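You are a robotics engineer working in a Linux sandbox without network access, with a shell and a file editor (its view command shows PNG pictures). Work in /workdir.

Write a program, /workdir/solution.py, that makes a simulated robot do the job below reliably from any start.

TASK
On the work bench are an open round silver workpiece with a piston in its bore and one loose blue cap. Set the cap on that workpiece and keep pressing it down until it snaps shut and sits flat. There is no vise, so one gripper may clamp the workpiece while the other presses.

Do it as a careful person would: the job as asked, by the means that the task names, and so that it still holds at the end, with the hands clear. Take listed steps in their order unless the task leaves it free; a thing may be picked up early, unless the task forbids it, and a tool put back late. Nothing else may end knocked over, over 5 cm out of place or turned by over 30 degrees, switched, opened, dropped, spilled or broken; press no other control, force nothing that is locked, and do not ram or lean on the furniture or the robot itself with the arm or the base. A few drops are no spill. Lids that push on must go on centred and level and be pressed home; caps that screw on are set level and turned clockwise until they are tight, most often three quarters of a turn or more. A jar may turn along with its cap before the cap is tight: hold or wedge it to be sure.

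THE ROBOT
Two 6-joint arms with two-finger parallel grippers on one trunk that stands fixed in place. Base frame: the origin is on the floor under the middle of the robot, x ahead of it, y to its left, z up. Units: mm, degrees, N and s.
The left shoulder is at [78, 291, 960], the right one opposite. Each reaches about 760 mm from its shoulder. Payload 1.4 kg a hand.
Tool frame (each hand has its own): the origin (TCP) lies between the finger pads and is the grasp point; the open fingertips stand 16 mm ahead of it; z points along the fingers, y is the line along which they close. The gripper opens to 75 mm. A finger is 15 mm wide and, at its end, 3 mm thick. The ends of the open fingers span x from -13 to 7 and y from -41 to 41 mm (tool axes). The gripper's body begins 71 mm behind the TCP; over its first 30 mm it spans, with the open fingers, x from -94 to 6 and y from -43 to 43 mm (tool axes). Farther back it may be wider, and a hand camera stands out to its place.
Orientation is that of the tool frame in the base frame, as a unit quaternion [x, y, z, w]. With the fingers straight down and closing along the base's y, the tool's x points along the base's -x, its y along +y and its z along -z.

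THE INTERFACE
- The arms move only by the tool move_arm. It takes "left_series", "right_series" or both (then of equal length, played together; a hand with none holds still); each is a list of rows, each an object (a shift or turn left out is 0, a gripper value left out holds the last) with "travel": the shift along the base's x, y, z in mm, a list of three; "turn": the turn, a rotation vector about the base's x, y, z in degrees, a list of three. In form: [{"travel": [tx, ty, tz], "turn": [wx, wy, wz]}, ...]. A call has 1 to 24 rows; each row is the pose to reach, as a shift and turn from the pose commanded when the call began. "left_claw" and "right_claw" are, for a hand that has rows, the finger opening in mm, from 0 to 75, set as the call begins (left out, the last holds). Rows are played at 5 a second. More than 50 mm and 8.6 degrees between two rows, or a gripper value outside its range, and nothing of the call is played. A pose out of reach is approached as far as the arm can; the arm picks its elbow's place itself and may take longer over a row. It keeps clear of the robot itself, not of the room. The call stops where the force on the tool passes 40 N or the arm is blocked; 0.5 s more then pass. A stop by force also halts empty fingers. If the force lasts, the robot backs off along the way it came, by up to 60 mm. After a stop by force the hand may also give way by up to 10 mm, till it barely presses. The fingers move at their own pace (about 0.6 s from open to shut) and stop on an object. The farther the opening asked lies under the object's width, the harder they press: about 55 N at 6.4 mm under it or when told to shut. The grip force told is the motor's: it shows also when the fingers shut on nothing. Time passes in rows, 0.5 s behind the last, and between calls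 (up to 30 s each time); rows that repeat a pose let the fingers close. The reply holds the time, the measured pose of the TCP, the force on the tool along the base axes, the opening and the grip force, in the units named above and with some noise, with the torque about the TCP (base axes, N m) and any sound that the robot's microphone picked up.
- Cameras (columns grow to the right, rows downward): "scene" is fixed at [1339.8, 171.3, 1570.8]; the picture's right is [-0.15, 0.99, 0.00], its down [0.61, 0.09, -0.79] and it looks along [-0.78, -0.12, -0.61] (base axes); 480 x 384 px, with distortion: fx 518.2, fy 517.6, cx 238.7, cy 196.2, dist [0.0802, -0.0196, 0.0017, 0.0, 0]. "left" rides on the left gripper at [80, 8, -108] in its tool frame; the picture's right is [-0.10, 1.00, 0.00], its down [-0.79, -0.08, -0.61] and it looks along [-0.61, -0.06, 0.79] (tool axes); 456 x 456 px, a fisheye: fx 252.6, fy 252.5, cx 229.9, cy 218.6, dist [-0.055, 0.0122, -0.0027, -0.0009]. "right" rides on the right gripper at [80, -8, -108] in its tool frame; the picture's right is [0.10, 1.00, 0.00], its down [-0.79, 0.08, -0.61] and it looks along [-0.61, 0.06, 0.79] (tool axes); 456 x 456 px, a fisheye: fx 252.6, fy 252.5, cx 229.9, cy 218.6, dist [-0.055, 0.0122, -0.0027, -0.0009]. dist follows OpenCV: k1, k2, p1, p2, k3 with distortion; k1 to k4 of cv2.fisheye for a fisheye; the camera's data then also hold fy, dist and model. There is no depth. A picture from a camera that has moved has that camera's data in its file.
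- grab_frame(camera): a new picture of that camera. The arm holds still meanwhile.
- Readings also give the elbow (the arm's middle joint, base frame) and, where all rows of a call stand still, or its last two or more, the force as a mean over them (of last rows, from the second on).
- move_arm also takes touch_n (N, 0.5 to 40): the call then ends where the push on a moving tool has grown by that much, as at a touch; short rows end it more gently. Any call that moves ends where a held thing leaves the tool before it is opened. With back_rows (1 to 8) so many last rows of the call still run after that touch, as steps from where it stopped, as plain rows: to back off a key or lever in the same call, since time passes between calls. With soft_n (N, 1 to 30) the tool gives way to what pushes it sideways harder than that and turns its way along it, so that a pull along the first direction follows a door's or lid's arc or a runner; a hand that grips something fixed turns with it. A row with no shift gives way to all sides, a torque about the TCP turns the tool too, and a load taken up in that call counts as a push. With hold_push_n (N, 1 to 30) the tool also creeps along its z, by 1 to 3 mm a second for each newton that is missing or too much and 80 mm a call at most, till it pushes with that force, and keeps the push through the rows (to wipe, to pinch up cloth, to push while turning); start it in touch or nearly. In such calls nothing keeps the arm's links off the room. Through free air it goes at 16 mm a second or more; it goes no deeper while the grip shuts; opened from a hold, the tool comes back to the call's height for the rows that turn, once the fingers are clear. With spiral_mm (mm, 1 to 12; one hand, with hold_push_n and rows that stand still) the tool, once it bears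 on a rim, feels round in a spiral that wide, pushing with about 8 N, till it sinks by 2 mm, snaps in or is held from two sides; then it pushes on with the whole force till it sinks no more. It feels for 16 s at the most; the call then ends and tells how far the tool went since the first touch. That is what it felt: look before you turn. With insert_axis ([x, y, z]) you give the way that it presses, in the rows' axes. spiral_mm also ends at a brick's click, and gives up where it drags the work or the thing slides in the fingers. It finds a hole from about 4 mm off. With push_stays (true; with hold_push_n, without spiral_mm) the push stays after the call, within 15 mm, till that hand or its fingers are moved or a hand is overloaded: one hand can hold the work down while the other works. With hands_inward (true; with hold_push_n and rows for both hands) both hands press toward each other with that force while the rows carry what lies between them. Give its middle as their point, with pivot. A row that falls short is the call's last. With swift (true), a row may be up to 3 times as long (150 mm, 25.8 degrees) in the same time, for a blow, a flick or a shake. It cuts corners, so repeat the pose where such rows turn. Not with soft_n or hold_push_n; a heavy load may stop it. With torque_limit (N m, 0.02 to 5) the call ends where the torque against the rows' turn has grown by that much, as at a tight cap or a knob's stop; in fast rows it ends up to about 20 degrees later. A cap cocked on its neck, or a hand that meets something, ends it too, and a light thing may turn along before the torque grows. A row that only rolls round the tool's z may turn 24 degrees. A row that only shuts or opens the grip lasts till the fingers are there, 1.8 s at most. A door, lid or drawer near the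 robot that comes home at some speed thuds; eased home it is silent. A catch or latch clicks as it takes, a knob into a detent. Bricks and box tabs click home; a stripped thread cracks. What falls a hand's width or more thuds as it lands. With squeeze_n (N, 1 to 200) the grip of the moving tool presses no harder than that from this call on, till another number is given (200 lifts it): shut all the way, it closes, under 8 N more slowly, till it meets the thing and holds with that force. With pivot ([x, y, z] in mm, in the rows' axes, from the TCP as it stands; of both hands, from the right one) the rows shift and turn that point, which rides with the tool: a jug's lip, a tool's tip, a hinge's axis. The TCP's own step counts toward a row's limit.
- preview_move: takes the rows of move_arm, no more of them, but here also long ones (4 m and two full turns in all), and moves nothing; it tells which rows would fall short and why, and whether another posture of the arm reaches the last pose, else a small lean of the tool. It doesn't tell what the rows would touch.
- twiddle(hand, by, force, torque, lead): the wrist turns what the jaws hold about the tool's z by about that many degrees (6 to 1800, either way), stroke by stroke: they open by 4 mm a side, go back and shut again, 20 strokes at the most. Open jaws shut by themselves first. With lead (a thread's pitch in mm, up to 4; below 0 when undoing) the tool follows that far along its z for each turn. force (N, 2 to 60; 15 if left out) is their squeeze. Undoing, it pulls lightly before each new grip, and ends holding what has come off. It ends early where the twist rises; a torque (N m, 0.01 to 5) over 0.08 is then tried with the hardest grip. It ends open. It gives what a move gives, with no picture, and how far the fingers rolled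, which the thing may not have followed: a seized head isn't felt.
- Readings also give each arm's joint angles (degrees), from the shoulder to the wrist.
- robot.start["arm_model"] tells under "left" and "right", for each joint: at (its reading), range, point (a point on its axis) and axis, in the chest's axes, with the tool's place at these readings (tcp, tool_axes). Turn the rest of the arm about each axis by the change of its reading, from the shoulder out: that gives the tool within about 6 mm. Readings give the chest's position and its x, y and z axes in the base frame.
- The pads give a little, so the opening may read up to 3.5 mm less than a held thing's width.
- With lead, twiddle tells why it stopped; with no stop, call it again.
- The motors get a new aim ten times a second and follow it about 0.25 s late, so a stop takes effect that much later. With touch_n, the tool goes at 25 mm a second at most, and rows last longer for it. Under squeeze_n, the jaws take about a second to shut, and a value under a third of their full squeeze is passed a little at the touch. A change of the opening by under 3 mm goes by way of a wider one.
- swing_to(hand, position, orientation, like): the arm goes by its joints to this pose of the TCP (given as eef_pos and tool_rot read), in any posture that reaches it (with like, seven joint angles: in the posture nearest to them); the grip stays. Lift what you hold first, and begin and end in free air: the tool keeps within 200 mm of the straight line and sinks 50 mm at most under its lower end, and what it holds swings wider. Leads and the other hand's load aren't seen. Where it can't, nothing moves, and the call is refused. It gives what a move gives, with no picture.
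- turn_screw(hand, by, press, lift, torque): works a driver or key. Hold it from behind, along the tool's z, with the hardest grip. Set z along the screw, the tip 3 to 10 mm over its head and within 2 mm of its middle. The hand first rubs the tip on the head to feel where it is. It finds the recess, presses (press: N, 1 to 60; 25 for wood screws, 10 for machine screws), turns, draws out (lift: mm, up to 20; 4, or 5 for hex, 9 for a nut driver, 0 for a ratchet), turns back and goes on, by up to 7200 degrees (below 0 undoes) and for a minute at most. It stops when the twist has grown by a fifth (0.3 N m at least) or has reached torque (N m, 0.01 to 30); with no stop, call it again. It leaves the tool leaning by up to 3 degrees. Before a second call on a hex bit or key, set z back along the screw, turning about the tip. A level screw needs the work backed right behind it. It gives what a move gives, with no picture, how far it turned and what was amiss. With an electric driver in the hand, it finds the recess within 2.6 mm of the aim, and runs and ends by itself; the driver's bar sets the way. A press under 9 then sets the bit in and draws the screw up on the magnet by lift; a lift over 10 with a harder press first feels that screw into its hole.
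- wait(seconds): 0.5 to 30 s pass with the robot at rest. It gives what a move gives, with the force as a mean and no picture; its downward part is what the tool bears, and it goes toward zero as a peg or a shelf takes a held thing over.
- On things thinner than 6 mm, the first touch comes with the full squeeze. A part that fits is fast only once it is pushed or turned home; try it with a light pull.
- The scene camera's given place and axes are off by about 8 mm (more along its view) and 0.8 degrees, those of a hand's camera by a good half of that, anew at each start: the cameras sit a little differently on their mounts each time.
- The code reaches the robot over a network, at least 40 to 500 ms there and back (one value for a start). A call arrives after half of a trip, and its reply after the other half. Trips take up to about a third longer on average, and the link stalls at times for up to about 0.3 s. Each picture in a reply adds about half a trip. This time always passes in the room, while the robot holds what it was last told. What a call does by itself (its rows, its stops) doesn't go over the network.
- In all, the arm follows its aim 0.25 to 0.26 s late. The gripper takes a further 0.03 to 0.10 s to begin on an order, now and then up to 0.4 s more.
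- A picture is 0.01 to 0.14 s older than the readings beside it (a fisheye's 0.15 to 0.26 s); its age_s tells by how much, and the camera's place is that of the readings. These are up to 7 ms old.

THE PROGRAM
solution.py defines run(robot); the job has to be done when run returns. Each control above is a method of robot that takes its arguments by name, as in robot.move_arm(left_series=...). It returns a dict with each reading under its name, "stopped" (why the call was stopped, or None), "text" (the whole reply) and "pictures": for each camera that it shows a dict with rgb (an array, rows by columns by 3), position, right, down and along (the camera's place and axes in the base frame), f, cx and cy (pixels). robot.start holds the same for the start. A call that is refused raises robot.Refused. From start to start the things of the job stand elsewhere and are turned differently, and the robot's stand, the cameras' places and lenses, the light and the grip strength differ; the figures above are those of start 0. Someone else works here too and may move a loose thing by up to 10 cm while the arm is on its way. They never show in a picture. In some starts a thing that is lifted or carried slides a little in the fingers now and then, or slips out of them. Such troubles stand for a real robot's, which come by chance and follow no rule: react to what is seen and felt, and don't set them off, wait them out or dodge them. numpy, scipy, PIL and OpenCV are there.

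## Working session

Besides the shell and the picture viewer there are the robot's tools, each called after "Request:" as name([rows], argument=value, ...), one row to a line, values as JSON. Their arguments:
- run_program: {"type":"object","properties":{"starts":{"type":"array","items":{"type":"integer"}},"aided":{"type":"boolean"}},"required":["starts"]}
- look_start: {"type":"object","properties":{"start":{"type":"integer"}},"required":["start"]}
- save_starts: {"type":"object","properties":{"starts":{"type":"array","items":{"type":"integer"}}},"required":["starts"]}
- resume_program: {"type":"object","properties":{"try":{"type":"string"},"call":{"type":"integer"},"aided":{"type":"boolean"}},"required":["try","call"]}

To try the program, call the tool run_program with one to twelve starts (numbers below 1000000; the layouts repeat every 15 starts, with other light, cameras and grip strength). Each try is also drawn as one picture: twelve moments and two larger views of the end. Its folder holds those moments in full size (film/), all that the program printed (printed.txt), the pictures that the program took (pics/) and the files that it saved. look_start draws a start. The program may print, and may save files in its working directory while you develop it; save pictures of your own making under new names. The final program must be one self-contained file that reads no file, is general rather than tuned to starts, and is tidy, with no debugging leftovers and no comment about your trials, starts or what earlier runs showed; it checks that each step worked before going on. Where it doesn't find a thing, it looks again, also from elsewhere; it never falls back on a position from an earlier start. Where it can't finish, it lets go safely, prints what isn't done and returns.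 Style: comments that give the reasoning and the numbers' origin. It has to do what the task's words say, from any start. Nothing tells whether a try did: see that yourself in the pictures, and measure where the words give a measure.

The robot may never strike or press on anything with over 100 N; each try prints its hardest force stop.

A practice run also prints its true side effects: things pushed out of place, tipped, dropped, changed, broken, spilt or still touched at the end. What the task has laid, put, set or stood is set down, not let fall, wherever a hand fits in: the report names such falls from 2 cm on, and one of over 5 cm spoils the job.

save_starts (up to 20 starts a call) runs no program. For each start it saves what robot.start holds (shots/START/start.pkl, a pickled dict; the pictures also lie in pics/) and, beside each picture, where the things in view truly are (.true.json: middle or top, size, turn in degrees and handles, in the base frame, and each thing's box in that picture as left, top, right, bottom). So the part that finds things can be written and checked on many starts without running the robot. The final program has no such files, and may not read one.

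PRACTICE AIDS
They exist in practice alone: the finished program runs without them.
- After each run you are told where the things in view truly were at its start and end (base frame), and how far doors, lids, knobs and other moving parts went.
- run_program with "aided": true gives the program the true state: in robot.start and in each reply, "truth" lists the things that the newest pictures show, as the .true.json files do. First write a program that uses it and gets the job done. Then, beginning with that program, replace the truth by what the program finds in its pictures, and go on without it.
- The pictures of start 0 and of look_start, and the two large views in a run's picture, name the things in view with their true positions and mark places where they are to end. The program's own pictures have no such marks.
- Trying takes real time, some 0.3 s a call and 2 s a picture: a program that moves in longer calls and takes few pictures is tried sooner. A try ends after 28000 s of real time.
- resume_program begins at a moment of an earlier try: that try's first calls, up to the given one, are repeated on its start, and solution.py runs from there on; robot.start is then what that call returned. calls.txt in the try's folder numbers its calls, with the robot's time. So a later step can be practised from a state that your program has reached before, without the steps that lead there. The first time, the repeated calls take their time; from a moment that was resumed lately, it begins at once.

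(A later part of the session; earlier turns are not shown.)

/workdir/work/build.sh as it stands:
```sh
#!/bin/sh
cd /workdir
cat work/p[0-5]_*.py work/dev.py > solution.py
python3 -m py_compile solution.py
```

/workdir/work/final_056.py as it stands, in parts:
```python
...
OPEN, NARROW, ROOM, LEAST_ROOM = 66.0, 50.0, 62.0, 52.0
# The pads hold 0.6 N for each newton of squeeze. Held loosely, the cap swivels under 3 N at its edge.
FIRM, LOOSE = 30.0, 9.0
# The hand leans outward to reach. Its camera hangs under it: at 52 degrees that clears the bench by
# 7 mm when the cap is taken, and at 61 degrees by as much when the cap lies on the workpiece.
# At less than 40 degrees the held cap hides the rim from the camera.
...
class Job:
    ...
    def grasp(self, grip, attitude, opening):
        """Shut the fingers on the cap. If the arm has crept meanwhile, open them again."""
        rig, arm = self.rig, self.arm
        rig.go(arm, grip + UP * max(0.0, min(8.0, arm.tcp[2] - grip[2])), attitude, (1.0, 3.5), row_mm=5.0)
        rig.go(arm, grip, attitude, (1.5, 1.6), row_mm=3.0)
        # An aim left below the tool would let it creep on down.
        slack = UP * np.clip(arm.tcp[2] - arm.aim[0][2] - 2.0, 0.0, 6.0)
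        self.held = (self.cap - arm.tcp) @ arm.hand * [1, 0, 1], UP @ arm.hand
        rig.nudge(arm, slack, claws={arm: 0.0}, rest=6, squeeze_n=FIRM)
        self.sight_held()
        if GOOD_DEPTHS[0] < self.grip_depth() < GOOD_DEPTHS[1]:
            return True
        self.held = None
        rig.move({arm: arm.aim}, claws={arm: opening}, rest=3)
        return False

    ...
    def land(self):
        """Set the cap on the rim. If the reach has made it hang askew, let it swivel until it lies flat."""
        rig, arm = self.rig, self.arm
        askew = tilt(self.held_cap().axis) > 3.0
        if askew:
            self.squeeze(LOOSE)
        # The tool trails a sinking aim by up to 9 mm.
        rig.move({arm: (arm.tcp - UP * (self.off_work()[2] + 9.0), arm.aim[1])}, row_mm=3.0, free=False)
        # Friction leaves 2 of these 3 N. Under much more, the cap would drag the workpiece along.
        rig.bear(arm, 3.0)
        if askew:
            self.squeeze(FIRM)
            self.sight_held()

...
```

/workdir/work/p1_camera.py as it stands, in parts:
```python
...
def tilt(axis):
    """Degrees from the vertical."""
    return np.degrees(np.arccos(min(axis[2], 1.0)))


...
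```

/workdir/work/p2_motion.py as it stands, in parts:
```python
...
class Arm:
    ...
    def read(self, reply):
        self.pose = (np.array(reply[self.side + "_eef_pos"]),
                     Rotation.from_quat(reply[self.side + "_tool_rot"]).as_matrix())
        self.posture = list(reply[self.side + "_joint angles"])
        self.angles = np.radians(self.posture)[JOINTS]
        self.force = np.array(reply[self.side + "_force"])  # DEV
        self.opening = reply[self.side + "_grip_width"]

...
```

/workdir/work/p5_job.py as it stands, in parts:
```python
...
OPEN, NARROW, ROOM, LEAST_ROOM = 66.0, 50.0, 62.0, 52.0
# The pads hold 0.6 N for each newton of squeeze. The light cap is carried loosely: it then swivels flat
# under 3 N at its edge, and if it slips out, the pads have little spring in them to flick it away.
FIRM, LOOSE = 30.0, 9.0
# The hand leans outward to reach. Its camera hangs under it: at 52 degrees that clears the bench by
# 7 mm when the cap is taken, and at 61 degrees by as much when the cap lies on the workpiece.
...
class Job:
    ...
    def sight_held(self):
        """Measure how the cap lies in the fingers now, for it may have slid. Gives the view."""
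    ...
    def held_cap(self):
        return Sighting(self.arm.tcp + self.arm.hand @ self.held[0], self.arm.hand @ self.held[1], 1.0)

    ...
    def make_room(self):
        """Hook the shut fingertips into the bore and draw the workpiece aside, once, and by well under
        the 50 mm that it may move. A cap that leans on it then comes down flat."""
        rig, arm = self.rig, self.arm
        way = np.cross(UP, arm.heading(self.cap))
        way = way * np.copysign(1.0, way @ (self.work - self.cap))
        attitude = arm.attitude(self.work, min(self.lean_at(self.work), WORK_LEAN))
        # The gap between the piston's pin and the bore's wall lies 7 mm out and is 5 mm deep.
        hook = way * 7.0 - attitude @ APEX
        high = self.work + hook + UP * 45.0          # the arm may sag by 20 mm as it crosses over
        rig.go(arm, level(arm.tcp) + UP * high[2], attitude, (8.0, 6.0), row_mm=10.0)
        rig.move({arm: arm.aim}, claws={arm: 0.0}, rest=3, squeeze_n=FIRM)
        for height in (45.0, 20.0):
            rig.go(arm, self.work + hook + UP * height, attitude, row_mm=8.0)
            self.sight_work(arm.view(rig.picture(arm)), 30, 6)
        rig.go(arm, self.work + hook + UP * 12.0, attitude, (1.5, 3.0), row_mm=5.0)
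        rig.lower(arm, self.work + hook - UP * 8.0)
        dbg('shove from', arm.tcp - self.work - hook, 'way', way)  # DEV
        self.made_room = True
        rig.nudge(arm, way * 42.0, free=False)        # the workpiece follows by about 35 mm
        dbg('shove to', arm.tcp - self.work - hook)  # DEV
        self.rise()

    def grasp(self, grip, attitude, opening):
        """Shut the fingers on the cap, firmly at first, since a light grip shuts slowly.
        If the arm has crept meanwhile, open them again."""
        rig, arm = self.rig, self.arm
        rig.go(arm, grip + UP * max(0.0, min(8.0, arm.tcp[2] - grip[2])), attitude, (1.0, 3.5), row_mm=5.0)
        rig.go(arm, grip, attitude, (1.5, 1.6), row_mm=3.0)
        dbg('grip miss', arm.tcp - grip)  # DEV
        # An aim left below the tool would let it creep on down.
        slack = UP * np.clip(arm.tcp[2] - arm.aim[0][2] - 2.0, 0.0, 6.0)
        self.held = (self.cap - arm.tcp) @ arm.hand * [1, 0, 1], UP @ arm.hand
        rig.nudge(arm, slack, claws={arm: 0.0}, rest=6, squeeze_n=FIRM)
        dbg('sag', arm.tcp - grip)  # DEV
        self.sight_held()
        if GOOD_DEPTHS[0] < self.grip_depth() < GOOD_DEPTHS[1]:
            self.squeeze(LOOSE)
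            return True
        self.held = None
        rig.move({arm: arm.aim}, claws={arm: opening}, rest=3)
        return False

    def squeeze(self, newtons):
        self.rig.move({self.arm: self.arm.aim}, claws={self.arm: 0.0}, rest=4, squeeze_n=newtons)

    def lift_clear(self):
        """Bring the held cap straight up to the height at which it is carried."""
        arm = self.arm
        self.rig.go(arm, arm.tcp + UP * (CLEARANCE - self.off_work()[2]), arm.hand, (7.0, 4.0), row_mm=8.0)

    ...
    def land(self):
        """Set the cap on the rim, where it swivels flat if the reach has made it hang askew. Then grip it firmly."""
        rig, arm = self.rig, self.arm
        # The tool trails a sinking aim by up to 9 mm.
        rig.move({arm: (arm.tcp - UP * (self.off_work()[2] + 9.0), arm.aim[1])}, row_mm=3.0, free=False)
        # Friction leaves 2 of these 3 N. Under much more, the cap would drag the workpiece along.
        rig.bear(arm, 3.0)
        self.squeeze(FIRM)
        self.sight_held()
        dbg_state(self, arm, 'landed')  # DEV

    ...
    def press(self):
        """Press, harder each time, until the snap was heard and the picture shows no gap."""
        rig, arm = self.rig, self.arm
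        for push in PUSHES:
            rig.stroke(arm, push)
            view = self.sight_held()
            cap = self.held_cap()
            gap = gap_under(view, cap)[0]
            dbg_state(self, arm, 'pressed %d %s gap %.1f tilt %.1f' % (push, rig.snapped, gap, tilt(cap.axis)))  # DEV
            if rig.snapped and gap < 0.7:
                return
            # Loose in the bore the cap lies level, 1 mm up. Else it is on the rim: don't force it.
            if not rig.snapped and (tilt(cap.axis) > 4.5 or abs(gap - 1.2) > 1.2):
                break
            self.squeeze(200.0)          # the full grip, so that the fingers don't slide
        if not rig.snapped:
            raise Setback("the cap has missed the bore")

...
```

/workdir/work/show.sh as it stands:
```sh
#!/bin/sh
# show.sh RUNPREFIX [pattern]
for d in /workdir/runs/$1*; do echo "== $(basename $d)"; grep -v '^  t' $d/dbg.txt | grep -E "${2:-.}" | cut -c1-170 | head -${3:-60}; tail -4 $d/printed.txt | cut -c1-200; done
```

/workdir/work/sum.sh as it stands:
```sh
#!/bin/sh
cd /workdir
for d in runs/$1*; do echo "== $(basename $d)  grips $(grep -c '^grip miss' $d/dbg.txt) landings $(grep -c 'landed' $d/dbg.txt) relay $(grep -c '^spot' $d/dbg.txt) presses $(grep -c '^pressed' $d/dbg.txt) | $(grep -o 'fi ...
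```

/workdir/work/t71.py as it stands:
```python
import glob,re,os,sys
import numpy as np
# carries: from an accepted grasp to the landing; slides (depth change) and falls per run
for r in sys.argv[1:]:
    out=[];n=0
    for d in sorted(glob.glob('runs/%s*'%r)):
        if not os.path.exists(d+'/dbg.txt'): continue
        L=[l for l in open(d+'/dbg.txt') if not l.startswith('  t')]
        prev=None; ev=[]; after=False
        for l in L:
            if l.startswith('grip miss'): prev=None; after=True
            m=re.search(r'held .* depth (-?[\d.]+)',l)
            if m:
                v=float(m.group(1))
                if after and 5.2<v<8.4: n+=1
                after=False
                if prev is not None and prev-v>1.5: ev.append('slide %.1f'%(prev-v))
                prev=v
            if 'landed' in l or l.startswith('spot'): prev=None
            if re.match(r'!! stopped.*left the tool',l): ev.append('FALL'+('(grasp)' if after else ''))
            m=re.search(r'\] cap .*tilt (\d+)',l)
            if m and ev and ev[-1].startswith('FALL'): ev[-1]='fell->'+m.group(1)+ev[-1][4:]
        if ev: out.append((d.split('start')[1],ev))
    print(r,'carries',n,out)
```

```bash
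cd /workdir; python work/t71.py 063; sh work/sum.sh 063 | cut -c1-130; sh work/show.sh 063_start234 '!!|held|spot|landed|drawn|pressed|offset|grip miss' 90 | cut -c1-120; sh work/show.sh 063 'spot' | grep -B1 -A1 spot | grep -v Done | cut -c1-80
```

```text
063 carries 22 [('234', ['fell->0', 'slide 1.6', 'slide 2.4', 'slide 4.6']), ('235', ['slide 5.8']), ('237', ['fell->0', 'fell->0', 'slide 5.8'])]
== 063_start230  grips 1 landings 1 relay 0 presses 1 |  [0.6 0.4] 1.00 gap -0.1 4.34 TRUE [ 0.  0. -3.] tilt 0 W [670.   0.]
== 063_start231  grips 1 landings 1 relay 0 presses 3 |  [1.1 0.4] 1.00 gap 0.0 2.78 TRUE [ 0.  0. -3.] tilt 0 W [565.  50.]
== 063_start232  grips 9 landings 1 relay 0 presses 1 |  [1.3 0.5] 1.00 gap 0.1 2.69 TRUE [ 0.  0. -3.] tilt 0 W [622.  52.]
!! setback the fingers get no good hold of the cap
== 063_start233  grips 1 landings 1 relay 0 presses 1 |  [0.6 0.4] 1.00 gap 0.0 3.18 TRUE [ 0.  0. -3.] tilt 0 W [602.  50.]
== 063_start234  grips 4 landings 1 relay 2 presses 1 |  [1.1 0.3] 1.00 gap -0.2 2.85 TRUE [ 0.  0. -3.] tilt 0 W [620.   3.]
!! stopped in row 11 (right hand): the held thing left the tool; the commanded pose is now the measured one ['stopped in row 11 (r
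!! setback stopped in row 11 (right hand): the held thing left the tool; the commanded pose is now the measured one
[pic 6] !! setback the cap is not in the fingers
== 063_start235  grips 2 landings 1 relay 1 presses 1 |  [0.4 0.3] 1.00 gap 0.1 2.36 TRUE [ 0.  0. -3.] tilt 0 W [726.   3.]
== 063_start236  grips 4 landings 1 relay 1 presses 2 |  [1.  0.1] 0.98 gap 0.6 1.83 TRUE [ 0.  0. -3.] tilt 0 W [698.  94.]
[pic 12] !! setback the cap is not in the fingers
!! stopped in row 11 (left hand): the arm was blocked; the commanded pose is now the measured one ['stopped in row 11 (left hand):
== 063_start237  grips 3 landings 1 relay 0 presses 1 |  [0.9 1.3] 1.00 gap 0.4 1.75 TRUE [ 0.  0. -3.] tilt 0 W [599.  89.]
!! stopped in row 12 (right hand): the held thing left the tool; the commanded pose is now the measured one ['stopped in row 12 (r
!! setback stopped in row 12 (right hand): the held thing left the tool; the commanded pose is now the measured one
[pic 6] !! setback the cap is not in the fingers
!! stopped in row 4 (right hand): the held thing left the tool; the commanded pose is now the measured one ['stopped in row 4 (rig
!! setback stopped in row 4 (right hand): the held thing left the tool; the commanded pose is now the measured one
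[pic 11] !! setback the cap is not in the fingers
== 063_start238  grips 2 landings 1 relay 1 presses 1 |  [0.9 0.7] 1.00 gap 0.1 2.79 TRUE [ 0.  0. -3.] tilt 0 W [680.  49.]
== 063_start239  grips 1 landings 1 relay 0 presses 1 |  [0.8 0.2] 1.00 gap -0.2 3.65 TRUE [ 0.  0. -3.] tilt 0 W [681.  48.]
== 063_start240  grips 4 landings 1 relay 1 presses 1 |  [ 0.8 -0.2] 1.00 gap 0.0 2.53 TRUE [ 0.  0. -3.] tilt 0 W [655. 101.]
== 063_start241  grips 3 landings 1 relay 1 presses 1 |  [0.8 0. ] 1.00 gap 0.2 2.11 TRUE [ 0.  0. -3.] tilt 0 W [702.  78.]
== 063_start234
grip miss [ 0.6  0.2 -0.2]
[pic 5] held [ 3.3  0.  10.6] [-0.2  0. ] 0.96 depth 5.9
!! stopped in row 11 (right hand): the held thing left the tool; the commanded pose is now the measured one ['stopped in
!! setback stopped in row 11 (right hand): the held thing left the tool; the commanded pose is now the measured one
[pic 6] !! setback the cap is not in the fingers
grip miss [ 0.5 -0.4 -0.4]
[pic 10] held [-0.7  0.1 11.7] [-0.4 -0.3] 1.00 depth 7.5
[pic 11] held [ 0.3 -0.  13.1] [1.7 0.1] 0.94 depth 5.9
[pic 12] held [ 2.   0.  14.7] [-1.7 -1.2] 0.98 depth 3.5
offset [-6.1  0.8 12.8] TRUE [-5.3  0.6 13. ] tilt 2 W [617.   0.]
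spot [ 673.  -168.4  789.4]
grip miss [ 1.   0.5 -0.5]
[pic 16] held [ 1.3  0.1 11.4] [-0.6 -0.1] 0.95 depth 6.5
[pic 17] held [ 4.3  0.1 14.9] [-2.  -0.7] 0.97 depth 1.9
spot [ 662.8 -221.3  787.8]
grip miss [-1.3 -0.5 -0.6]
[pic 21] held [ 0.3  0.1 12.4] [-0.2 -0.1] 0.96 depth 6.6
[pic 22] held [ 0.4 -0.1 11.8] [-0.   0.1] 0.91 depth 6.9
[pic 23] held [ 0.3  0.  12.1] [1.7 0.8] 0.95 depth 6.7
offset [-6.7  1.8 13.1] TRUE [-5.3  2.9 12. ] tilt 2 W [617.   0.]
[pic 24] held [ 0.  -0.  11.8] [ 0.3 -0.7] 0.98 depth 7.1
offset [-7.2  1.9  4.7] TRUE [-6.6  2.4  4. ] tilt 1 W [617.   0.]
[pic 25] held [-0.1  0.1 12.1] [ 0.3 -0.7] 1.00 depth 7.0
offset [-7.1  1.5  5.1] TRUE [-8.  2.  5.] tilt 1 W [617.   0.]
[pic 26] held [-0.1  0.  12. ] [ 0.3 -0.5] 1.00 depth 7.0
offset [-7.3  0.5  5.3] TRUE [-7.6  0.7  5. ] tilt 1 W [617.   0.]
[pic 27] held [-0.5 -0.  12.1] [1.9 0.1] 0.96 depth 7.3
[pic 28] landed [-2.9  3.  -1.3] Fz 2.0 TRUE [-3.1  0.5  0. ] tilt 2 W [617.   0.]
[pic 29] drawn [ 4.4  0.  -2.8] Fz 2.4 TRUE [ 1.4  0.4 -2. ] tilt 3 W [619.   2.]
!!  ['heard: snap']
[pic 30] held [-0.2 -0.1 11.4] [ 0.1 -0.4] 0.96 depth 7.6
pressed 13 True gap 0.0 tilt 0.4 [ 2.2  1.6 -3.8] Fz 3.2 TRUE [ 0.  0. -3.] tilt 0 W [619.   2.]
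Done: the cap has snapped shut and sits flat.
== 063_start234
spot [ 673.  -168.4  789.4]
spot [ 662.8 -221.3  787.8]
== 063_start235
spot [ 725.4 -190.1  787.6]
== 063_start236
spot [648.5  36.6 790.8]
respot [648.5  36.6 790.7]
--
== 063_start238
spot [608.1  22.8 769.4]
respot [608.1  70.8 769.6]
--
== 063_start240
spot [652.7  20.6 783. ]
respot [652.7  20.6 782.2]
== 063_start241
spot [645.7  25.5 787.2]
respot [645.7  17.5 786.5]
```

```bash
cd /workdir && python - <<'EOF'
p='work/p5_job.py'; s=open(p).read()
def rep(a,b):
    global s
    assert s.count(a)==1,(s.count(a),a)
    s=s.replace(a,b)
rep('''# The pads hold 0.6 N for each newton of squeeze. The light cap is carried loosely: it then swivels flat
# under 3 N at its edge, and if it slips out, the pads have little spring in them to flick it away.
FIRM, LOOSE = 30.0, 9.0
''','''# The pads hold 0.6 N for each newton of squeeze. Held loosely, the cap swivels under 3 N at its edge.
FIRM, LOOSE = 30.0, 9.0
CARRY = 200.0
''')
rep('''            self.squeeze(LOOSE)
            return True
''','''            self.squeeze(CARRY)
            return True
''')
rep('''        """Shut the fingers on the cap, firmly at first, since a light grip shuts slowly.
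        If the arm has crept meanwhile, open them again."""
''','''        """Shut the fingers on the cap. If the arm has crept meanwhile, open them again."""
''')
rep('''        """Set the cap on the rim, where it swivels flat if the reach has made it hang askew. Then grip it firmly."""
        rig, arm = self.rig, self.arm
''','''        """Set the cap on the rim. If the reach has made it hang askew, let it swivel until it lies flat."""
        rig, arm = self.rig, self.arm
        askew = tilt(self.held_cap().axis) > 3.0
        if askew:
            self.squeeze(LOOSE)
''')
rep('''        self.squeeze(FIRM)
        self.sight_held()
''','''        if askew:
            self.squeeze(FIRM)
            self.sight_held()
''')
rep('''            self.squeeze(LOOSE)
            self.sight_held()
            self.lift_clear()
''','''            self.sight_held()
            self.lift_clear()
''')
open(p,'w').write(s)
EOF
diff work/p5_056.txt work/p5_job.py; sh work/build.sh
```

```text
13a14
> CARRY = 200.0
120c121,122
<         """Measure the workpiece near its last place, else as far off as someone may have moved it."""
---
>         """Measure the workpiece near its last place, else as far off as someone may have moved it.
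>         False if it doesn't show."""
124,126c126,129
<         if far.quality > max(WORK_SEEN, near.quality + 0.08):
<             return far
<         return near if near.quality > WORK_STILL_THERE else None
---
>         work = far if far.quality > max(WORK_SEEN, near.quality + 0.08) else near
>         if work.quality > WORK_STILL_THERE:
>             self.work = work.top
>         return work.quality > WORK_STILL_THERE
157,158c160
<             work = self.sight_work(view, 60, 5 if close and not self.tipped else 20)
<             self.work = work.top if work else self.work
---
>             self.sight_work(view, 60, 5 if close and not self.tipped else 20)
290,291c292
<             work = self.sight_work(arm.view(rig.picture(arm)), 30, 6)
<             self.work = work.top if work else self.work
---
>             self.sight_work(arm.view(rig.picture(arm)), 30, 6)
312a314
>             self.squeeze(CARRY)
335,337c337,338
<         view = self.sight_held()
<         work = self.sight_work(view, 40, 12)
<         if work is None:
---
>         view, before = self.sight_held(), self.work
>         if not self.sight_work(view, 40, 12):
339,340c340
<         before, self.work = self.work, work.top
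<         return view if np.linalg.norm(work.top - before) < 30 else None
---
>         return view if np.linalg.norm(self.work - before) < 30 else None
460a461
>         self.lift_clear()
463c464,469
<         self.lift_clear()
---
>         if taker is not arm:
>             # So far the workpiece was seen from afar and may be 25 mm off; from near the spot it shows better.
>             rig.swing(arm, spot)
>             self.sight_work(self.sight_held(), 40, 12)
>             spot = self.bare_spot(taker)
>             dbg('respot', spot)  # DEV
```

Request:
run_program(starts=[55,60,123,124,214,212,234,235,237,217,127,46], aided=true)

```text
start 55: the program ran to its end; ended at 135 s after 67 calls; force stops 0; side effects: none; picture: runs/064_start55/film.png
truly, at the start (base frame, mm): capped workpiece middle [723.0, 0.0, 797.0], turned -90.0 degrees; cap middle [710.0, -130.0, 791.0], turned -90.0 degrees
truly, at the end (base frame, mm): capped workpiece middle [720.0, -1.0, 797.0], turned -90.0 degrees
Done: the cap has snapped shut and sits flat.

start 60: the program ran to its end; ended at 153 s after 71 calls; force stops 0; side effects: none; picture: runs/064_start60/film.png
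truly, at the start (base frame, mm): capped workpiece middle [656.0, 100.0, 797.0], turned -90.0 degrees
truly, at the end (base frame, mm): capped workpiece middle [661.0, 105.0, 797.0], turned -90.0 degrees
truly, parts that move: kitchen scale tare button slides from 0 (shut) to 2 (open) mm: -0 at the start, -0 to -0 on the way, -0 at the end
Done: the cap has snapped shut and sits flat.

start 123: the program ran to its end; ended at 110 s after 61 calls; force stops 0; side effects: none; picture: runs/064_start123/film.png
truly, at the start (base frame, mm): capped workpiece middle [573.0, 50.0, 797.0], turned -90.0 degrees; fitted piston middle [573.0, 50.0, 800.0], turned -170.0 degrees; cap middle [610.0, -80.0, 791.0], turned -90.0 degrees
truly, at the end (base frame, mm): capped workpiece middle [578.0, 54.0, 797.0], turned -90.0 degrees; cap middle [578.0, 54.0, 813.0], turned -77.0 degrees; fitted piston middle [578.0, 54.0, 800.0], turned -169.0 degrees
truly, parts that move: kitchen scale tare button slides from 0 (shut) to 2 (open) mm: -0 at the start, -0 to -0 on the way, -0 at the end
Done: the cap has snapped shut and sits flat.

start 124: the program ran to its end; ended at 122 s after 71 calls; force stops 0; side effects: none; picture: runs/064_start124/film.png
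truly, at the start (base frame, mm): capped workpiece middle [556.0, 50.0, 797.0], turned -90.0 degrees; cap middle [610.0, -80.0, 791.0], turned -90.0 degrees; fitted piston middle [556.0, 50.0, 800.0], turned -170.0 degrees
truly, at the end (base frame, mm): capped workpiece middle [555.0, 49.0, 797.0], turned -90.0 degrees; cap middle [555.0, 49.0, 813.0], turned -76.0 degrees; fitted piston middle [555.0, 49.0, 800.0], turned -170.0 degrees
truly, parts that move: kitchen scale tare button slides from 0 (shut) to 2 (open) mm: -0 at the start, -0 to -0 on the way, -0 at the end
Done: the cap has snapped shut and sits flat.

start 214: the program ran to its end; ended at 103 s after 56 calls; force stops 0; side effects: none; picture: runs/064_start214/film.png
truly, at the start (base frame, mm): capped workpiece middle [556.0, 50.0, 797.0], turned -90.0 degrees; fitted piston middle [556.0, 50.0, 800.0], turned -170.0 degrees; cap middle [610.0, -80.0, 791.0], turned -90.0 degrees
truly, at the end (base frame, mm): capped workpiece middle [555.0, 50.0, 797.0], turned -91.0 degrees; cap middle [555.0, 50.0, 813.0], turned -77.0 degrees; fitted piston middle [555.0, 50.0, 800.0], turned -169.0 degrees
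truly, parts that move: kitchen scale tare button slides from 0 (shut) to 2 (open) mm: -0 at the start, -0 to -0 on the way, -0 at the end
Done: the cap has snapped shut and sits flat.

start 212: the program ran to its end; ended at 121 s after 68 calls; force stops 0; side effects: none; picture: runs/064_start212/film.png
truly, at the start (base frame, mm): capped workpiece middle [564.0, 0.0, 797.0], turned -90.0 degrees; fitted piston middle [564.0, 0.0, 800.0], turned -170.0 degrees; cap middle [610.0, -130.0, 791.0], turned -90.0 degrees
truly, at the end (base frame, mm): capped workpiece middle [569.0, 2.0, 797.0], turned -89.0 degrees; cap middle [569.0, 2.0, 813.0], turned -76.0 degrees; fitted piston middle [569.0, 2.0, 800.0], turned -171.0 degrees
truly, parts that move: kitchen scale tare button slides from 0 (shut) to 2 (open) mm: -0 at the start, -0 to -0 on the way, -0 at the end
Done: the cap has snapped shut and sits flat.

start 234: the program ran to its end; ended at 113 s after 69 calls; force stops 0; side effects: none; picture: runs/064_start234/film.png
truly, at the start (base frame, mm): capped workpiece middle [617.0, 0.0, 797.0], turned -90.0 degrees; fitted piston middle [617.0, 0.0, 800.0], turned -170.0 degrees; cap middle [660.0, -130.0, 791.0], turned -90.0 degrees
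truly, at the end (base frame, mm): capped workpiece middle [616.0, 1.0, 797.0], turned -90.0 degrees; cap middle [616.0, 1.0, 813.0], turned -77.0 degrees; fitted piston middle [615.0, 1.0, 800.0], turned -169.0 degrees
truly, parts that move: kitchen scale tare button slides from 0 (shut) to 2 (open) mm: -0 at the start, -0 to -0 on the way, -0 at the end
Done: the cap has snapped shut and sits flat.

start 235: the program ran to its end; ended at 180 s after 110 calls; force stops 0; side effects: none; picture: runs/064_start235/film.png
truly, at the start (base frame, mm): capped workpiece middle [723.0, 0.0, 797.0], turned -90.0 degrees; cap middle [710.0, -130.0, 791.0], turned -90.0 degrees; fitted piston middle [723.0, 0.0, 800.0], turned -170.0 degrees
truly, at the end (base frame, mm): capped workpiece middle [727.0, 3.0, 797.0], turned -88.0 degrees; cap middle [727.0, 3.0, 813.0], turned -79.0 degrees
Done: the cap has snapped shut and sits flat.

start 237: the program ran to its end; ended at 168 s after 85 calls; force stops 0; side effects: none; picture: runs/064_start237/film.png
truly, at the start (base frame, mm): capped workpiece middle [600.0, 89.0, 797.0], turned -90.0 degrees; cap middle [610.0, -80.0, 791.0], turned -90.0 degrees; fitted piston middle [600.0, 89.0, 800.0], turned -170.0 degrees
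truly, at the end (base frame, mm): capped workpiece middle [598.0, 89.0, 797.0], turned -88.0 degrees; cap middle [598.0, 89.0, 813.0], turned -70.0 degrees; fitted piston middle [599.0, 89.0, 800.0], turned -166.0 degrees
truly, parts that move: measure button slides from 0 (shut) to 4 (open) mm: -0 at the start, -0 to -0 on the way, -0 at the end; kitchen scale tare button slides from 0 (shut) to 2 (open) mm: -0 at the start, -0 to -0 on the way, -0 at the end
Done: the cap has snapped shut and sits flat.

start 217: the program ran to its end; ended at 118 s after 72 calls; force stops 0; side effects: none; picture: runs/064_start217/film.png
truly, at the start (base frame, mm): capped workpiece middle [621.0, 50.0, 797.0], turned -90.0 degrees; fitted piston middle [621.0, 50.0, 800.0], turned -170.0 degrees; cap middle [660.0, -80.0, 791.0], turned -90.0 degrees
truly, at the end (base frame, mm): capped workpiece middle [618.0, 49.0, 797.0], turned -90.0 degrees; cap middle [618.0, 49.0, 813.0], turned -79.0 degrees; fitted piston middle [618.0, 49.0, 800.0], turned -169.0 degrees
truly, parts that move: kitchen scale tare button slides from 0 (shut) to 2 (open) mm: -0 at the start, -0 to -0 on the way, -0 at the end
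Done: the cap has snapped shut and sits flat.

start 127: the program ran to its end; ended at 222 s after 126 calls; force stops 0; side effects: none; picture: runs/064_start127/film.png
truly, at the start (base frame, mm): capped workpiece middle [621.0, 50.0, 797.0], turned -90.0 degrees; fitted piston middle [621.0, 50.0, 800.0], turned -170.0 degrees; cap middle [660.0, -80.0, 791.0], turned -90.0 degrees
truly, at the end (base frame, mm): capped workpiece middle [618.0, 47.0, 797.0], turned -90.0 degrees; cap middle [618.0, 47.0, 813.0], turned -79.0 degrees; fitted piston middle [618.0, 47.0, 800.0], turned -170.0 degrees
truly, parts that move: kitchen scale tare button slides from 0 (shut) to 2 (open) mm: -0 at the start, -0 to -0 on the way, -0 at the end
Done: the cap has snapped shut and sits flat.

start 46: the program ran to its end; ended at 187 s after 111 calls; force stops 0; side effects: none; picture: runs/064_start46/film.png
truly, at the start (base frame, mm): capped workpiece middle [700.0, 78.0, 797.0], turned -90.0 degrees
truly, at the end (base frame, mm): capped workpiece middle [698.0, 80.0, 797.0], turned -90.0 degrees; cap middle [698.0, 80.0, 813.0], turned -74.0 degrees
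Done: the cap has snapped shut and sits flat.
```

```bash
cd /workdir; python work/t71.py 064; sh work/sum.sh 064 | cut -c1-130; sh work/show.sh 064 'held|spot' 14 | grep -v Done | awk '/^==/{printf "\n%s: ",$2} /depth/{printf "%s ",$NF} /spot/{printf "[%s] ",$1}'
```

```text
064 carries 12 [('237', ['slide 2.3'])]
== 064_start123  grips 1 landings 1 relay 0 presses 1 |  [0.2 0.7] 1.00 gap 0.7 1.54 TRUE [ 0.  0. -3.] tilt 0 W [578.  54.]
== 064_start124  grips 2 landings 1 relay 0 presses 1 |  [0.2 1.6] 1.00 gap 0.3 1.74 TRUE [ 0.  0. -3.] tilt 0 W [555.  49.]
== 064_start127  grips 8 landings 1 relay 0 presses 1 |  [1.8 2.5] 1.00 gap -0.1 2.77 TRUE [ 0.  0. -3.] tilt 0 W [618.  47.]
== 064_start212  grips 1 landings 1 relay 0 presses 1 |  [0.2 0.3] 1.00 gap -0.2 2.26 TRUE [ 0.  0. -3.] tilt 0 W [569.   2.]
== 064_start214  grips 1 landings 1 relay 0 presses 1 |  [-0.2  0.6] 1.00 gap 0.1 1.83 TRUE [ 0.  0. -3.] tilt 0 W [555.  50.]
== 064_start217  grips 2 landings 1 relay 0 presses 1 |  [0.9 0.5] 1.00 gap -0.3 2.68 TRUE [ 0.  0. -3.] tilt 0 W [618.  49.]
== 064_start234  grips 1 landings 1 relay 0 presses 1 |  [0.2 0.9] 1.00 gap -0.4 1.72 TRUE [ 0.  0. -3.] tilt 0 W [616.   1.]
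== 064_start235  grips 5 landings 1 relay 0 presses 1 |  [ 1.8 -0.2] 1.00 gap 0.2 2.41 TRUE [ 0.  0. -3.] tilt 0 W [727.   3.]
== 064_start237  grips 4 landings 1 relay 0 presses 1 |  [1.2 1.5] 1.00 gap 0.3 1.77 TRUE [ 0.  0. -3.] tilt 0 W [598.  89.]
[pic 7] !! setback the cap is not in the fingers
== 064_start46  grips 3 landings 1 relay 1 presses 1 |  [ 0.6 -0. ] 1.00 gap 0.1 2.89 TRUE [ 0.  0. -3.] tilt 0 W [698.  80.]
== 064_start55  grips 1 landings 1 relay 0 presses 1 |  [0.4 0.6] 1.00 gap 0.1 2.41 TRUE [ 0.  0. -3.] tilt 0 W [720.  -1.]
== 064_start60  grips 2 landings 1 relay 0 presses 1 |  [ 0.3 -0.3] 1.00 gap 0.0 3.29 TRUE [ 0.  0. -3.] tilt 0 W [661. 105.]

064_start123: 6.2 6.0 5.9 5.5 5.6 5.4 6.4 
064_start124: 4.6 5.2 5.0 5.2 5.1 4.9 5.4 
064_start127: 10.0 9.8 9.9 4.4 11.7 8.5 10.1 7.8 6.3 6.1 6.1 6.1 6.3 6.1 
064_start212: 6.1 6.2 6.2 6.2 6.1 6.1 6.1 6.3 
064_start214: 5.7 5.8 5.9 5.7 5.7 5.9 
064_start217: 2.8 8.2 8.5 8.6 8.5 8.5 8.5 8.4 
064_start234: 7.4 7.4 7.5 7.5 7.5 7.4 7.6 
064_start235: 8.4 9.6 5.0 9.0 6.1 5.9 5.9 5.8 5.8 6.0 6.0 
064_start237: 10.6 9.4 6.9 4.6 4.1 4.3 3.7 
064_start46: 8.5 7.2 [spot] 7.3 [respot] 6.4 6.7 6.9 7.0 6.9 7.0 7.0 7.1 
064_start55: 6.6 6.9 7.0 7.2 7.0 7.1 7.3 8.2 
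064_start60: 12.3 8.0 8.0 8.0 8.0 8.8 7.2 
```

```bash
cd /workdir && python - <<'EOF'
p='work/p5_job.py'; s=open(p).read()
def rep(a,b,n=1):
    global s
    assert s.count(a)==n,(s.count(a),a)
    s=s.replace(a,b)
rep('''# The pads hold 0.6 N for each newton of squeeze. Held loosely, the cap swivels under 3 N at its edge.
FIRM, LOOSE = 30.0, 9.0
CARRY = 200.0
''','''# The pads hold 0.6 N for each newton of squeeze. Only the fingers' corners touch the cap, so it is carried
# and pressed with the full grip (200 lifts the limit). Held loosely, it swivels under 3 N at its edge.
FULL, MODERATE, LOOSE = 200.0, 30.0, 9.0
''')
rep('self.squeeze(CARRY)','self.squeeze(FULL)')
rep('self.squeeze(FIRM)','self.squeeze(FULL)')
rep('squeeze_n=FIRM','squeeze_n=MODERATE',2)
rep('''            self.squeeze(200.0)          # the full grip, so that the fingers don't slide
''','')
rep('''        """Shut the fingers on the cap. If the arm has crept meanwhile, open them again."""
''','''        """Shut the fingers on the cap, and tighten them. If the arm has crept meanwhile, open them again."""
''')
open(p,'w').write(s)
EOF
grep -n "FIRM\|CARRY" work/p*.py; sh work/build.sh; grep -n "def press" -A18 solution.py
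```

```text
1112:    def press(self):
1113-        """Press, harder each time, until the snap was heard and the picture shows no gap."""
1114-        rig, arm = self.rig, self.arm
1115-        for push in PUSHES:
1116-            rig.stroke(arm, push)
1117-            view = self.sight_held()
1118-            cap = self.held_cap()
1119-            gap = gap_under(view, cap)[0]
1120-            dbg_state(self, arm, 'pressed %d %s gap %.1f tilt %.1f' % (push, rig.snapped, gap, tilt(cap.axis)))  # DEV
1121-            if rig.snapped and gap < 0.7:
1122-                return
1123-            # Loose in the bore the cap lies level, 1 mm up. Else it is on the rim: don't force it.
1124-            if not rig.snapped and (tilt(cap.axis) > 4.5 or abs(gap - 1.2) > 1.2):
1125-                break
1126-        if not rig.snapped:
1127-            raise Setback("the cap has missed the bore")
1128-
1129-    def let_go(self):
1130-        """Take any push off, open the fingers and rise clear."""
```

Request:
run_program(starts=[55,60,123,124,214,212,234,235,237,211,236,13], aided=true)

```text
start 55: the program ran to its end; ended at 149 s after 84 calls; force stops 0; side effects: none; picture: runs/065_start55/film.png
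truly, at the start (base frame, mm): capped workpiece middle [723.0, 0.0, 797.0], turned -90.0 degrees; cap middle [710.0, -130.0, 791.0], turned -90.0 degrees
truly, at the end (base frame, mm): capped workpiece middle [722.0, 1.0, 797.0], turned -90.0 degrees
Done: the cap has snapped shut and sits flat.

start 60: the program ran to its end; ended at 177 s after 85 calls; force stops 0; side effects: none; picture: runs/065_start60/film.png
truly, at the start (base frame, mm): capped workpiece middle [656.0, 100.0, 797.0], turned -90.0 degrees
truly, at the end (base frame, mm): capped workpiece middle [653.0, 99.0, 797.0], turned -90.0 degrees
truly, parts that move: kitchen scale tare button slides from 0 (shut) to 2 (open) mm: -0 at the start, -0 to -0 on the way, -0 at the end
Done: the cap has snapped shut and sits flat.

start 123: the program ran to its end; ended at 124 s after 72 calls; force stops 0; side effects: none; picture: runs/065_start123/film.png
truly, at the start (base frame, mm): capped workpiece middle [573.0, 50.0, 797.0], turned -90.0 degrees; fitted piston middle [573.0, 50.0, 800.0], turned -170.0 degrees; cap middle [610.0, -80.0, 791.0], turned -90.0 degrees
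truly, at the end (base frame, mm): capped workpiece middle [572.0, 50.0, 797.0], turned -90.0 degrees; cap middle [572.0, 50.0, 813.0], turned -79.0 degrees; fitted piston middle [572.0, 50.0, 800.0], turned -167.0 degrees
truly, parts that move: kitchen scale tare button slides from 0 (shut) to 2 (open) mm: -0 at the start, -0 to -0 on the way, -0 at the end
Done: the cap has snapped shut and sits flat.

start 124: the program ran to its end; ended at 111 s after 62 calls; force stops 0; side effects: none; picture: runs/065_start124/film.png
truly, at the start (base frame, mm): capped workpiece middle [556.0, 50.0, 797.0], turned -90.0 degrees; cap middle [610.0, -80.0, 791.0], turned -90.0 degrees; fitted piston middle [556.0, 50.0, 800.0], turned -170.0 degrees
truly, at the end (base frame, mm): capped workpiece middle [555.0, 50.0, 797.0], turned -90.0 degrees; cap middle [555.0, 50.0, 813.0], turned -77.0 degrees; fitted piston middle [555.0, 50.0, 800.0], turned -169.0 degrees
truly, parts that move: kitchen scale tare button slides from 0 (shut) to 2 (open) mm: -0 at the start, -0 to -0 on the way, -0 at the end
Done: the cap has snapped shut and sits flat.

start 214: the program ran to its end; ended at 103 s after 58 calls; force stops 0; side effects: none; picture: runs/065_start214/film.png
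truly, at the start (base frame, mm): capped workpiece middle [556.0, 50.0, 797.0], turned -90.0 degrees; fitted piston middle [556.0, 50.0, 800.0], turned -170.0 degrees; cap middle [610.0, -80.0, 791.0], turned -90.0 degrees
truly, at the end (base frame, mm): capped workpiece middle [554.0, 50.0, 797.0], turned -90.0 degrees; cap middle [554.0, 50.0, 813.0], turned -77.0 degrees; fitted piston middle [554.0, 50.0, 800.0], turned -169.0 degrees
truly, parts that move: kitchen scale tare button slides from 0 (shut) to 2 (open) mm: -0 at the start, -0 to -0 on the way, -0 at the end
Done: the cap has snapped shut and sits flat.

start 212: the program ran to its end; ended at 118 s after 64 calls; force stops 0; side effects: none; picture: runs/065_start212/film.png
truly, at the start (base frame, mm): capped workpiece middle [564.0, 0.0, 797.0], turned -90.0 degrees; fitted piston middle [564.0, 0.0, 800.0], turned -170.0 degrees; cap middle [610.0, -130.0, 791.0], turned -90.0 degrees
truly, at the end (base frame, mm): capped workpiece middle [562.0, -1.0, 797.0], turned -90.0 degrees; cap middle [562.0, -1.0, 813.0], turned -77.0 degrees; fitted piston middle [562.0, -1.0, 800.0], turned -169.0 degrees
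truly, parts that move: kitchen scale tare button slides from 0 (shut) to 2 (open) mm: -0 at the start, -0 to -0 on the way, -0 at the end
Done: the cap has snapped shut and sits flat.

start 234: the program ran to its end; ended at 103 s after 61 calls; force stops 0; side effects: none; picture: runs/065_start234/film.png
truly, at the start (base frame, mm): capped workpiece middle [617.0, 0.0, 797.0], turned -90.0 degrees; fitted piston middle [617.0, 0.0, 800.0], turned -170.0 degrees; cap middle [660.0, -130.0, 791.0], turned -90.0 degrees
truly, at the end (base frame, mm): capped workpiece middle [615.0, 0.0, 797.0], turned -90.0 degrees; cap middle [615.0, 0.0, 813.0], turned -77.0 degrees; fitted piston middle [615.0, 0.0, 800.0], turned -170.0 degrees
truly, parts that move: kitchen scale tare button slides from 0 (shut) to 2 (open) mm: -0 at the start, -0 to -0 on the way, -0 at the end
Done: the cap has snapped shut and sits flat.

start 235: the program ran to its end; ended at 122 s after 67 calls; force stops 0; side effects: none; picture: runs/065_start235/film.png
truly, at the start (base frame, mm): capped workpiece middle [723.0, 0.0, 797.0], turned -90.0 degrees; cap middle [710.0, -130.0, 791.0], turned -90.0 degrees; fitted piston middle [723.0, 0.0, 800.0], turned -170.0 degrees
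truly, at the end (base frame, mm): capped workpiece middle [727.0, 2.0, 797.0], turned -88.0 degrees; cap middle [727.0, 2.0, 813.0], turned -79.0 degrees
Done: the cap has snapped shut and sits flat.

start 237: the program ran to its end; ended at 176 s after 90 calls; force stops 0; side effects: none; picture: runs/065_start237/film.png
truly, at the start (base frame, mm): capped workpiece middle [600.0, 89.0, 797.0], turned -90.0 degrees; cap middle [610.0, -80.0, 791.0], turned -90.0 degrees; fitted piston middle [600.0, 89.0, 800.0], turned -170.0 degrees
truly, at the end (base frame, mm): capped workpiece middle [598.0, 89.0, 797.0], turned -90.0 degrees; cap middle [598.0, 89.0, 813.0], turned -76.0 degrees; fitted piston middle [598.0, 89.0, 800.0], turned -168.0 degrees
truly, parts that move: kitchen scale tare button slides from 0 (shut) to 2 (open) mm: -0 at the start, -0 to -0 on the way, -0 at the end
Done: the cap has snapped shut and sits flat.

start 211: the program ran to its end; ended at 254 s after 135 calls; force stops 0; side effects: none; picture: runs/065_start211/film.png
truly, at the start (base frame, mm): capped workpiece middle [700.0, 78.0, 797.0], turned -90.0 degrees
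truly, at the end (base frame, mm): capped workpiece middle [696.0, 80.0, 797.0], turned -90.0 degrees; cap middle [696.0, 80.0, 813.0], turned -72.0 degrees
Done: the cap has snapped shut and sits flat.

start 236: the program ran to its end; ended at 201 s after 104 calls; force stops 0; side effects: none; picture: runs/065_start236/film.png
truly, at the start (base frame, mm): capped workpiece middle [700.0, 92.0, 797.0], turned -90.0 degrees; cap middle [710.0, -80.0, 791.0], turned -90.0 degrees; fitted piston middle [700.0, 92.0, 800.0], turned -170.0 degrees
truly, at the end (base frame, mm): capped workpiece middle [698.0, 94.0, 797.0], turned -90.0 degrees; cap middle [698.0, 94.0, 813.0], turned -73.0 degrees
truly, parts that move: kitchen scale tare button slides from 0 (shut) to 2 (open) mm: -0 at the start, -0 to -0 on the way, -0 at the end
Done: the cap has snapped shut and sits flat.

start 13: the program ran to its end; ended at 338 s after 195 calls; force stops 0; side effects: none; picture: runs/065_start13/film.png
truly, at the start (base frame, mm): capped workpiece middle [683.0, 50.0, 797.0], turned -90.0 degrees; cap middle [660.0, -80.0, 791.0], turned -90.0 degrees; fitted piston middle [683.0, 50.0, 800.0], turned -170.0 degrees
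truly, at the end (base frame, mm): capped workpiece middle [681.0, 50.0, 797.0], turned -90.0 degrees; cap middle [681.0, 50.0, 813.0], turned -76.0 degrees
truly, parts that move: kitchen scale tare button slides from 0 (shut) to 2 (open) mm: -0 at the start, -0 to -0 on the way, -0 at the end
Done: the cap has snapped shut and sits flat.
```

```bash
cd /workdir; python work/t71.py 065; sh work/sum.sh 065 | cut -c1-130; sh work/show.sh 065_start13 '!!|held|spot|landed|drawn|pressed|grip miss|lean|^work' 90 | cut -c1-110
```

```text
065 carries 14 [('123', ['slide 2.5']), ('237', ['slide 2.0'])]
== 065_start123  grips 2 landings 1 relay 0 presses 1 |  [1.7 1.4] 1.00 gap 0.6 1.63 TRUE [ 0.  0. -3.] tilt 0 W [572.  50.]
== 065_start124  grips 1 landings 1 relay 0 presses 1 |  [0.3 0.8] 1.00 gap 0.3 1.65 TRUE [ 0.  0. -3.] tilt 0 W [555.  50.]
== 065_start13  grips 11 landings 1 relay 1 presses 1 |  [1.4 0.3] 1.00 gap 0.4 1.97 TRUE [ 0.  0. -3.] tilt 0 W [681.  50.]
!! setback the fingers get no good hold of the cap
== 065_start211  grips 6 landings 1 relay 1 presses 2 |  [ 1.2 -0. ] 1.00 gap 0.3 2.27 TRUE [ 0.  0. -3.] tilt 0 W [696.  80.]
== 065_start212  grips 2 landings 1 relay 0 presses 1 |  [0.5 0.9] 1.00 gap -0.3 2.49 TRUE [ 0.  0. -3.] tilt 0 W [562.  -1.]
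== 065_start214  grips 1 landings 1 relay 0 presses 1 |  [-0.6  0.6] 1.00 gap 0.1 2.09 TRUE [ 0.  0. -3.] tilt 0 W [554.  50.]
== 065_start234  grips 1 landings 1 relay 0 presses 1 |  [-0.6  1.1] 1.00 gap -0.3 1.71 TRUE [ 0.  0. -3.] tilt 0 W [615.   0.
== 065_start235  grips 1 landings 1 relay 0 presses 1 |  [0.5 0.7] 1.00 gap 0.2 2.65 TRUE [ 0.  0. -3.] tilt 0 W [727.   2.]
== 065_start236  grips 2 landings 1 relay 1 presses 2 |  [ 0.7 -0.3] 1.00 gap 0.6 1.83 TRUE [ 0.  0. -3.] tilt 0 W [698.  94.]
!! stopped in row 11 (left hand): the arm was blocked; the commanded pose is now the measured one ['stopped in row 11 (left hand):
== 065_start237  grips 6 landings 1 relay 0 presses 1 |  [1.6 1.6] 0.99 gap 0.4 1.69 TRUE [ 0.  0. -3.] tilt 0 W [598.  89.]
== 065_start55  grips 1 landings 1 relay 0 presses 1 |  [0.7 0.6] 1.00 gap 0.1 2.29 TRUE [ 0.  0. -3.] tilt 0 W [722.   1.]
== 065_start60  grips 2 landings 1 relay 0 presses 1 |  [ 0.2 -0.1] 1.00 gap 0.0 3.28 TRUE [ 0.  0. -3.] tilt 0 W [653.  99.]
go gave up [ 0.1 -0.1 -3.5]
== 065_start13
work [684.2  49.6 780.5] 0.66 
lean least 36.0 wanted 57.5 to place 57.5
work [692.6  50.7 792.2] 0.53 (array([692.6,  50.6, 792.2]), '0.53')
lean least 43.5 wanted 48.5 to place 64.5
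lean least 44.0 wanted 49.0 to place 65.0
grip miss [-1.2  0.1 -0.6]
[pic 5] held [1.5 0.2 6.6] [-6.  -4.6] 0.70 depth 10.0
lean least 44.0 wanted 49.0 to place 64.5
grip miss [ 1.1  0.2 -1.1]
[pic 7] held [0.3 0.4 6.2] [-2.6 -3.5] 0.74 depth 10.9
lean least 37.0 wanted 57.5 to place 57.5
grip miss [-1.1 -0.1 -0.9]
[pic 9] held [ 3.9  0.3 11.8] [5.6 2. ] 0.92 depth 4.1
lean least 44.0 wanted 49.0 to place 64.0
grip miss [-0.2 -0.6 -1.2]
[pic 11] held [0.3 0.4 7.2] [-2.3 -2.1] 0.82 depth 10.2
lean least 38.5 wanted 59.0 to place 59.0
grip miss [-0.1 -0.3  0.5]
[pic 13] held [ 3.2 -0.  13.9] [4.6 1.5] 0.88 depth 3.5
lean least 44.5 wanted 49.5 to place 64.5
grip miss [ 0.1 -0.2  1.1]
[pic 15] held [0.6 0.2 8.1] [-3.5 -3.7] 0.78 depth 9.5
lean least 37.0 wanted 57.0 to place 57.0
grip miss [-0.4 -0.1 -0.2]
[pic 17] held [ 4.9  0.3 10.3] [4.5 1.8] 0.87 depth 4.0
lean least 43.0 wanted 48.0 to place 63.5
grip miss [-0.2  0.1 -0.5]
[pic 19] held [2.6 0.3 5.5] [-4.  -1.7] 0.71 depth 9.9
!! setback the fingers get no good hold of the cap
work [679.7  48.3 778.8] 0.63 (array([679.7,  48.3, 778.8]), '0.63')
lean least 32.0 wanted 52.5 to place 52.5
lean least 44.5 wanted 49.5 to place 61.0
lean least 44.0 wanted 49.0 to place 61.0
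grip miss [ 1.1 -0.1  1.4]
[pic 24] held [1.2 0.  7.5] [-6.6 -2.9] 0.65 depth 9.5
lean least 41.5 wanted 58.0 to place 58.0
grip miss [ 0.3  0.5 -0.6]
[pic 26] held [ 0.2  0.1 12.8] [2.9 0.6] 0.88 depth 6.6
[pic 27] held [4.  0.1 6.7] [-2.  -1.5] 0.88 depth 6.9
work [693.9  48.6 793.3] 0.55 (array([693.9,  48.6, 793.3]), '0.55')
spot [600.4  87.2 768.3]
[pic 28] held [ 1.5 -0.4 10.3] [-1.2 -2.2] 0.85 depth 6.9
work [701.8  50.3 794.7] 0.51 (array([701.8,  50.3, 794.7]), '0.51')
respot [600.4  87.2 769.7]
work [684.4  45.  802.8] 0.60 (array([684.4,  45. , 802.8]), '0.60')
lean least 22.0 wanted 51.5 to place 51.5
work [688.8  45.6 804.5] 0.59 (array([688.9,  45.6, 804.5]), '0.59')
lean least 22.5 wanted 52.0 to place 52.0
lean least 22.0 wanted 52.0 to place 52.0
grip miss [-0.2  0.3 -0.1]
[pic 32] held [-0.1 -0.4 12. ] [0.6 0.5] 0.98 depth 7.3
[pic 33] held [ 0.9 -0.3 10. ] [0.3 0.2] 0.92 depth 7.7
work [685.3  51.9 807.3] 0.75 
[pic 34] held [ 0.5 -0.  10.2] [0.9 0.9] 0.97 depth 7.9
work [686.   48.1 807.9] 0.70
[pic 35] held [ 0.4 -0.1 10.3] [ 1.  -0.6] 0.91 depth 7.9
work [686.4  48.4 808.1] 0.55
[pic 36] landed [-6.6  0.5 -0.9] Fz 1.9 TRUE [-9.1 -1.5  0. ] tilt 1 W [683.  50.]
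[pic 37] drawn [ 0.1 -0.1 -2.8] Fz 2.4 TRUE [-0.4  0.9 -1. ] tilt 0 W [681.  49.]
!!  ['heard: snap']
[pic 38] held [-0.3 -0.4 12.1] [2.  0.2] 0.84 depth 7.4
pressed 13 True gap 0.5 tilt 2.0 [ 1.5 -0.9 -4.2] Fz 3.2 TRUE [ 0.  0. -3.] tilt 0 W [680.  50.]
Done: the cap has snapped shut and sits flat.
```

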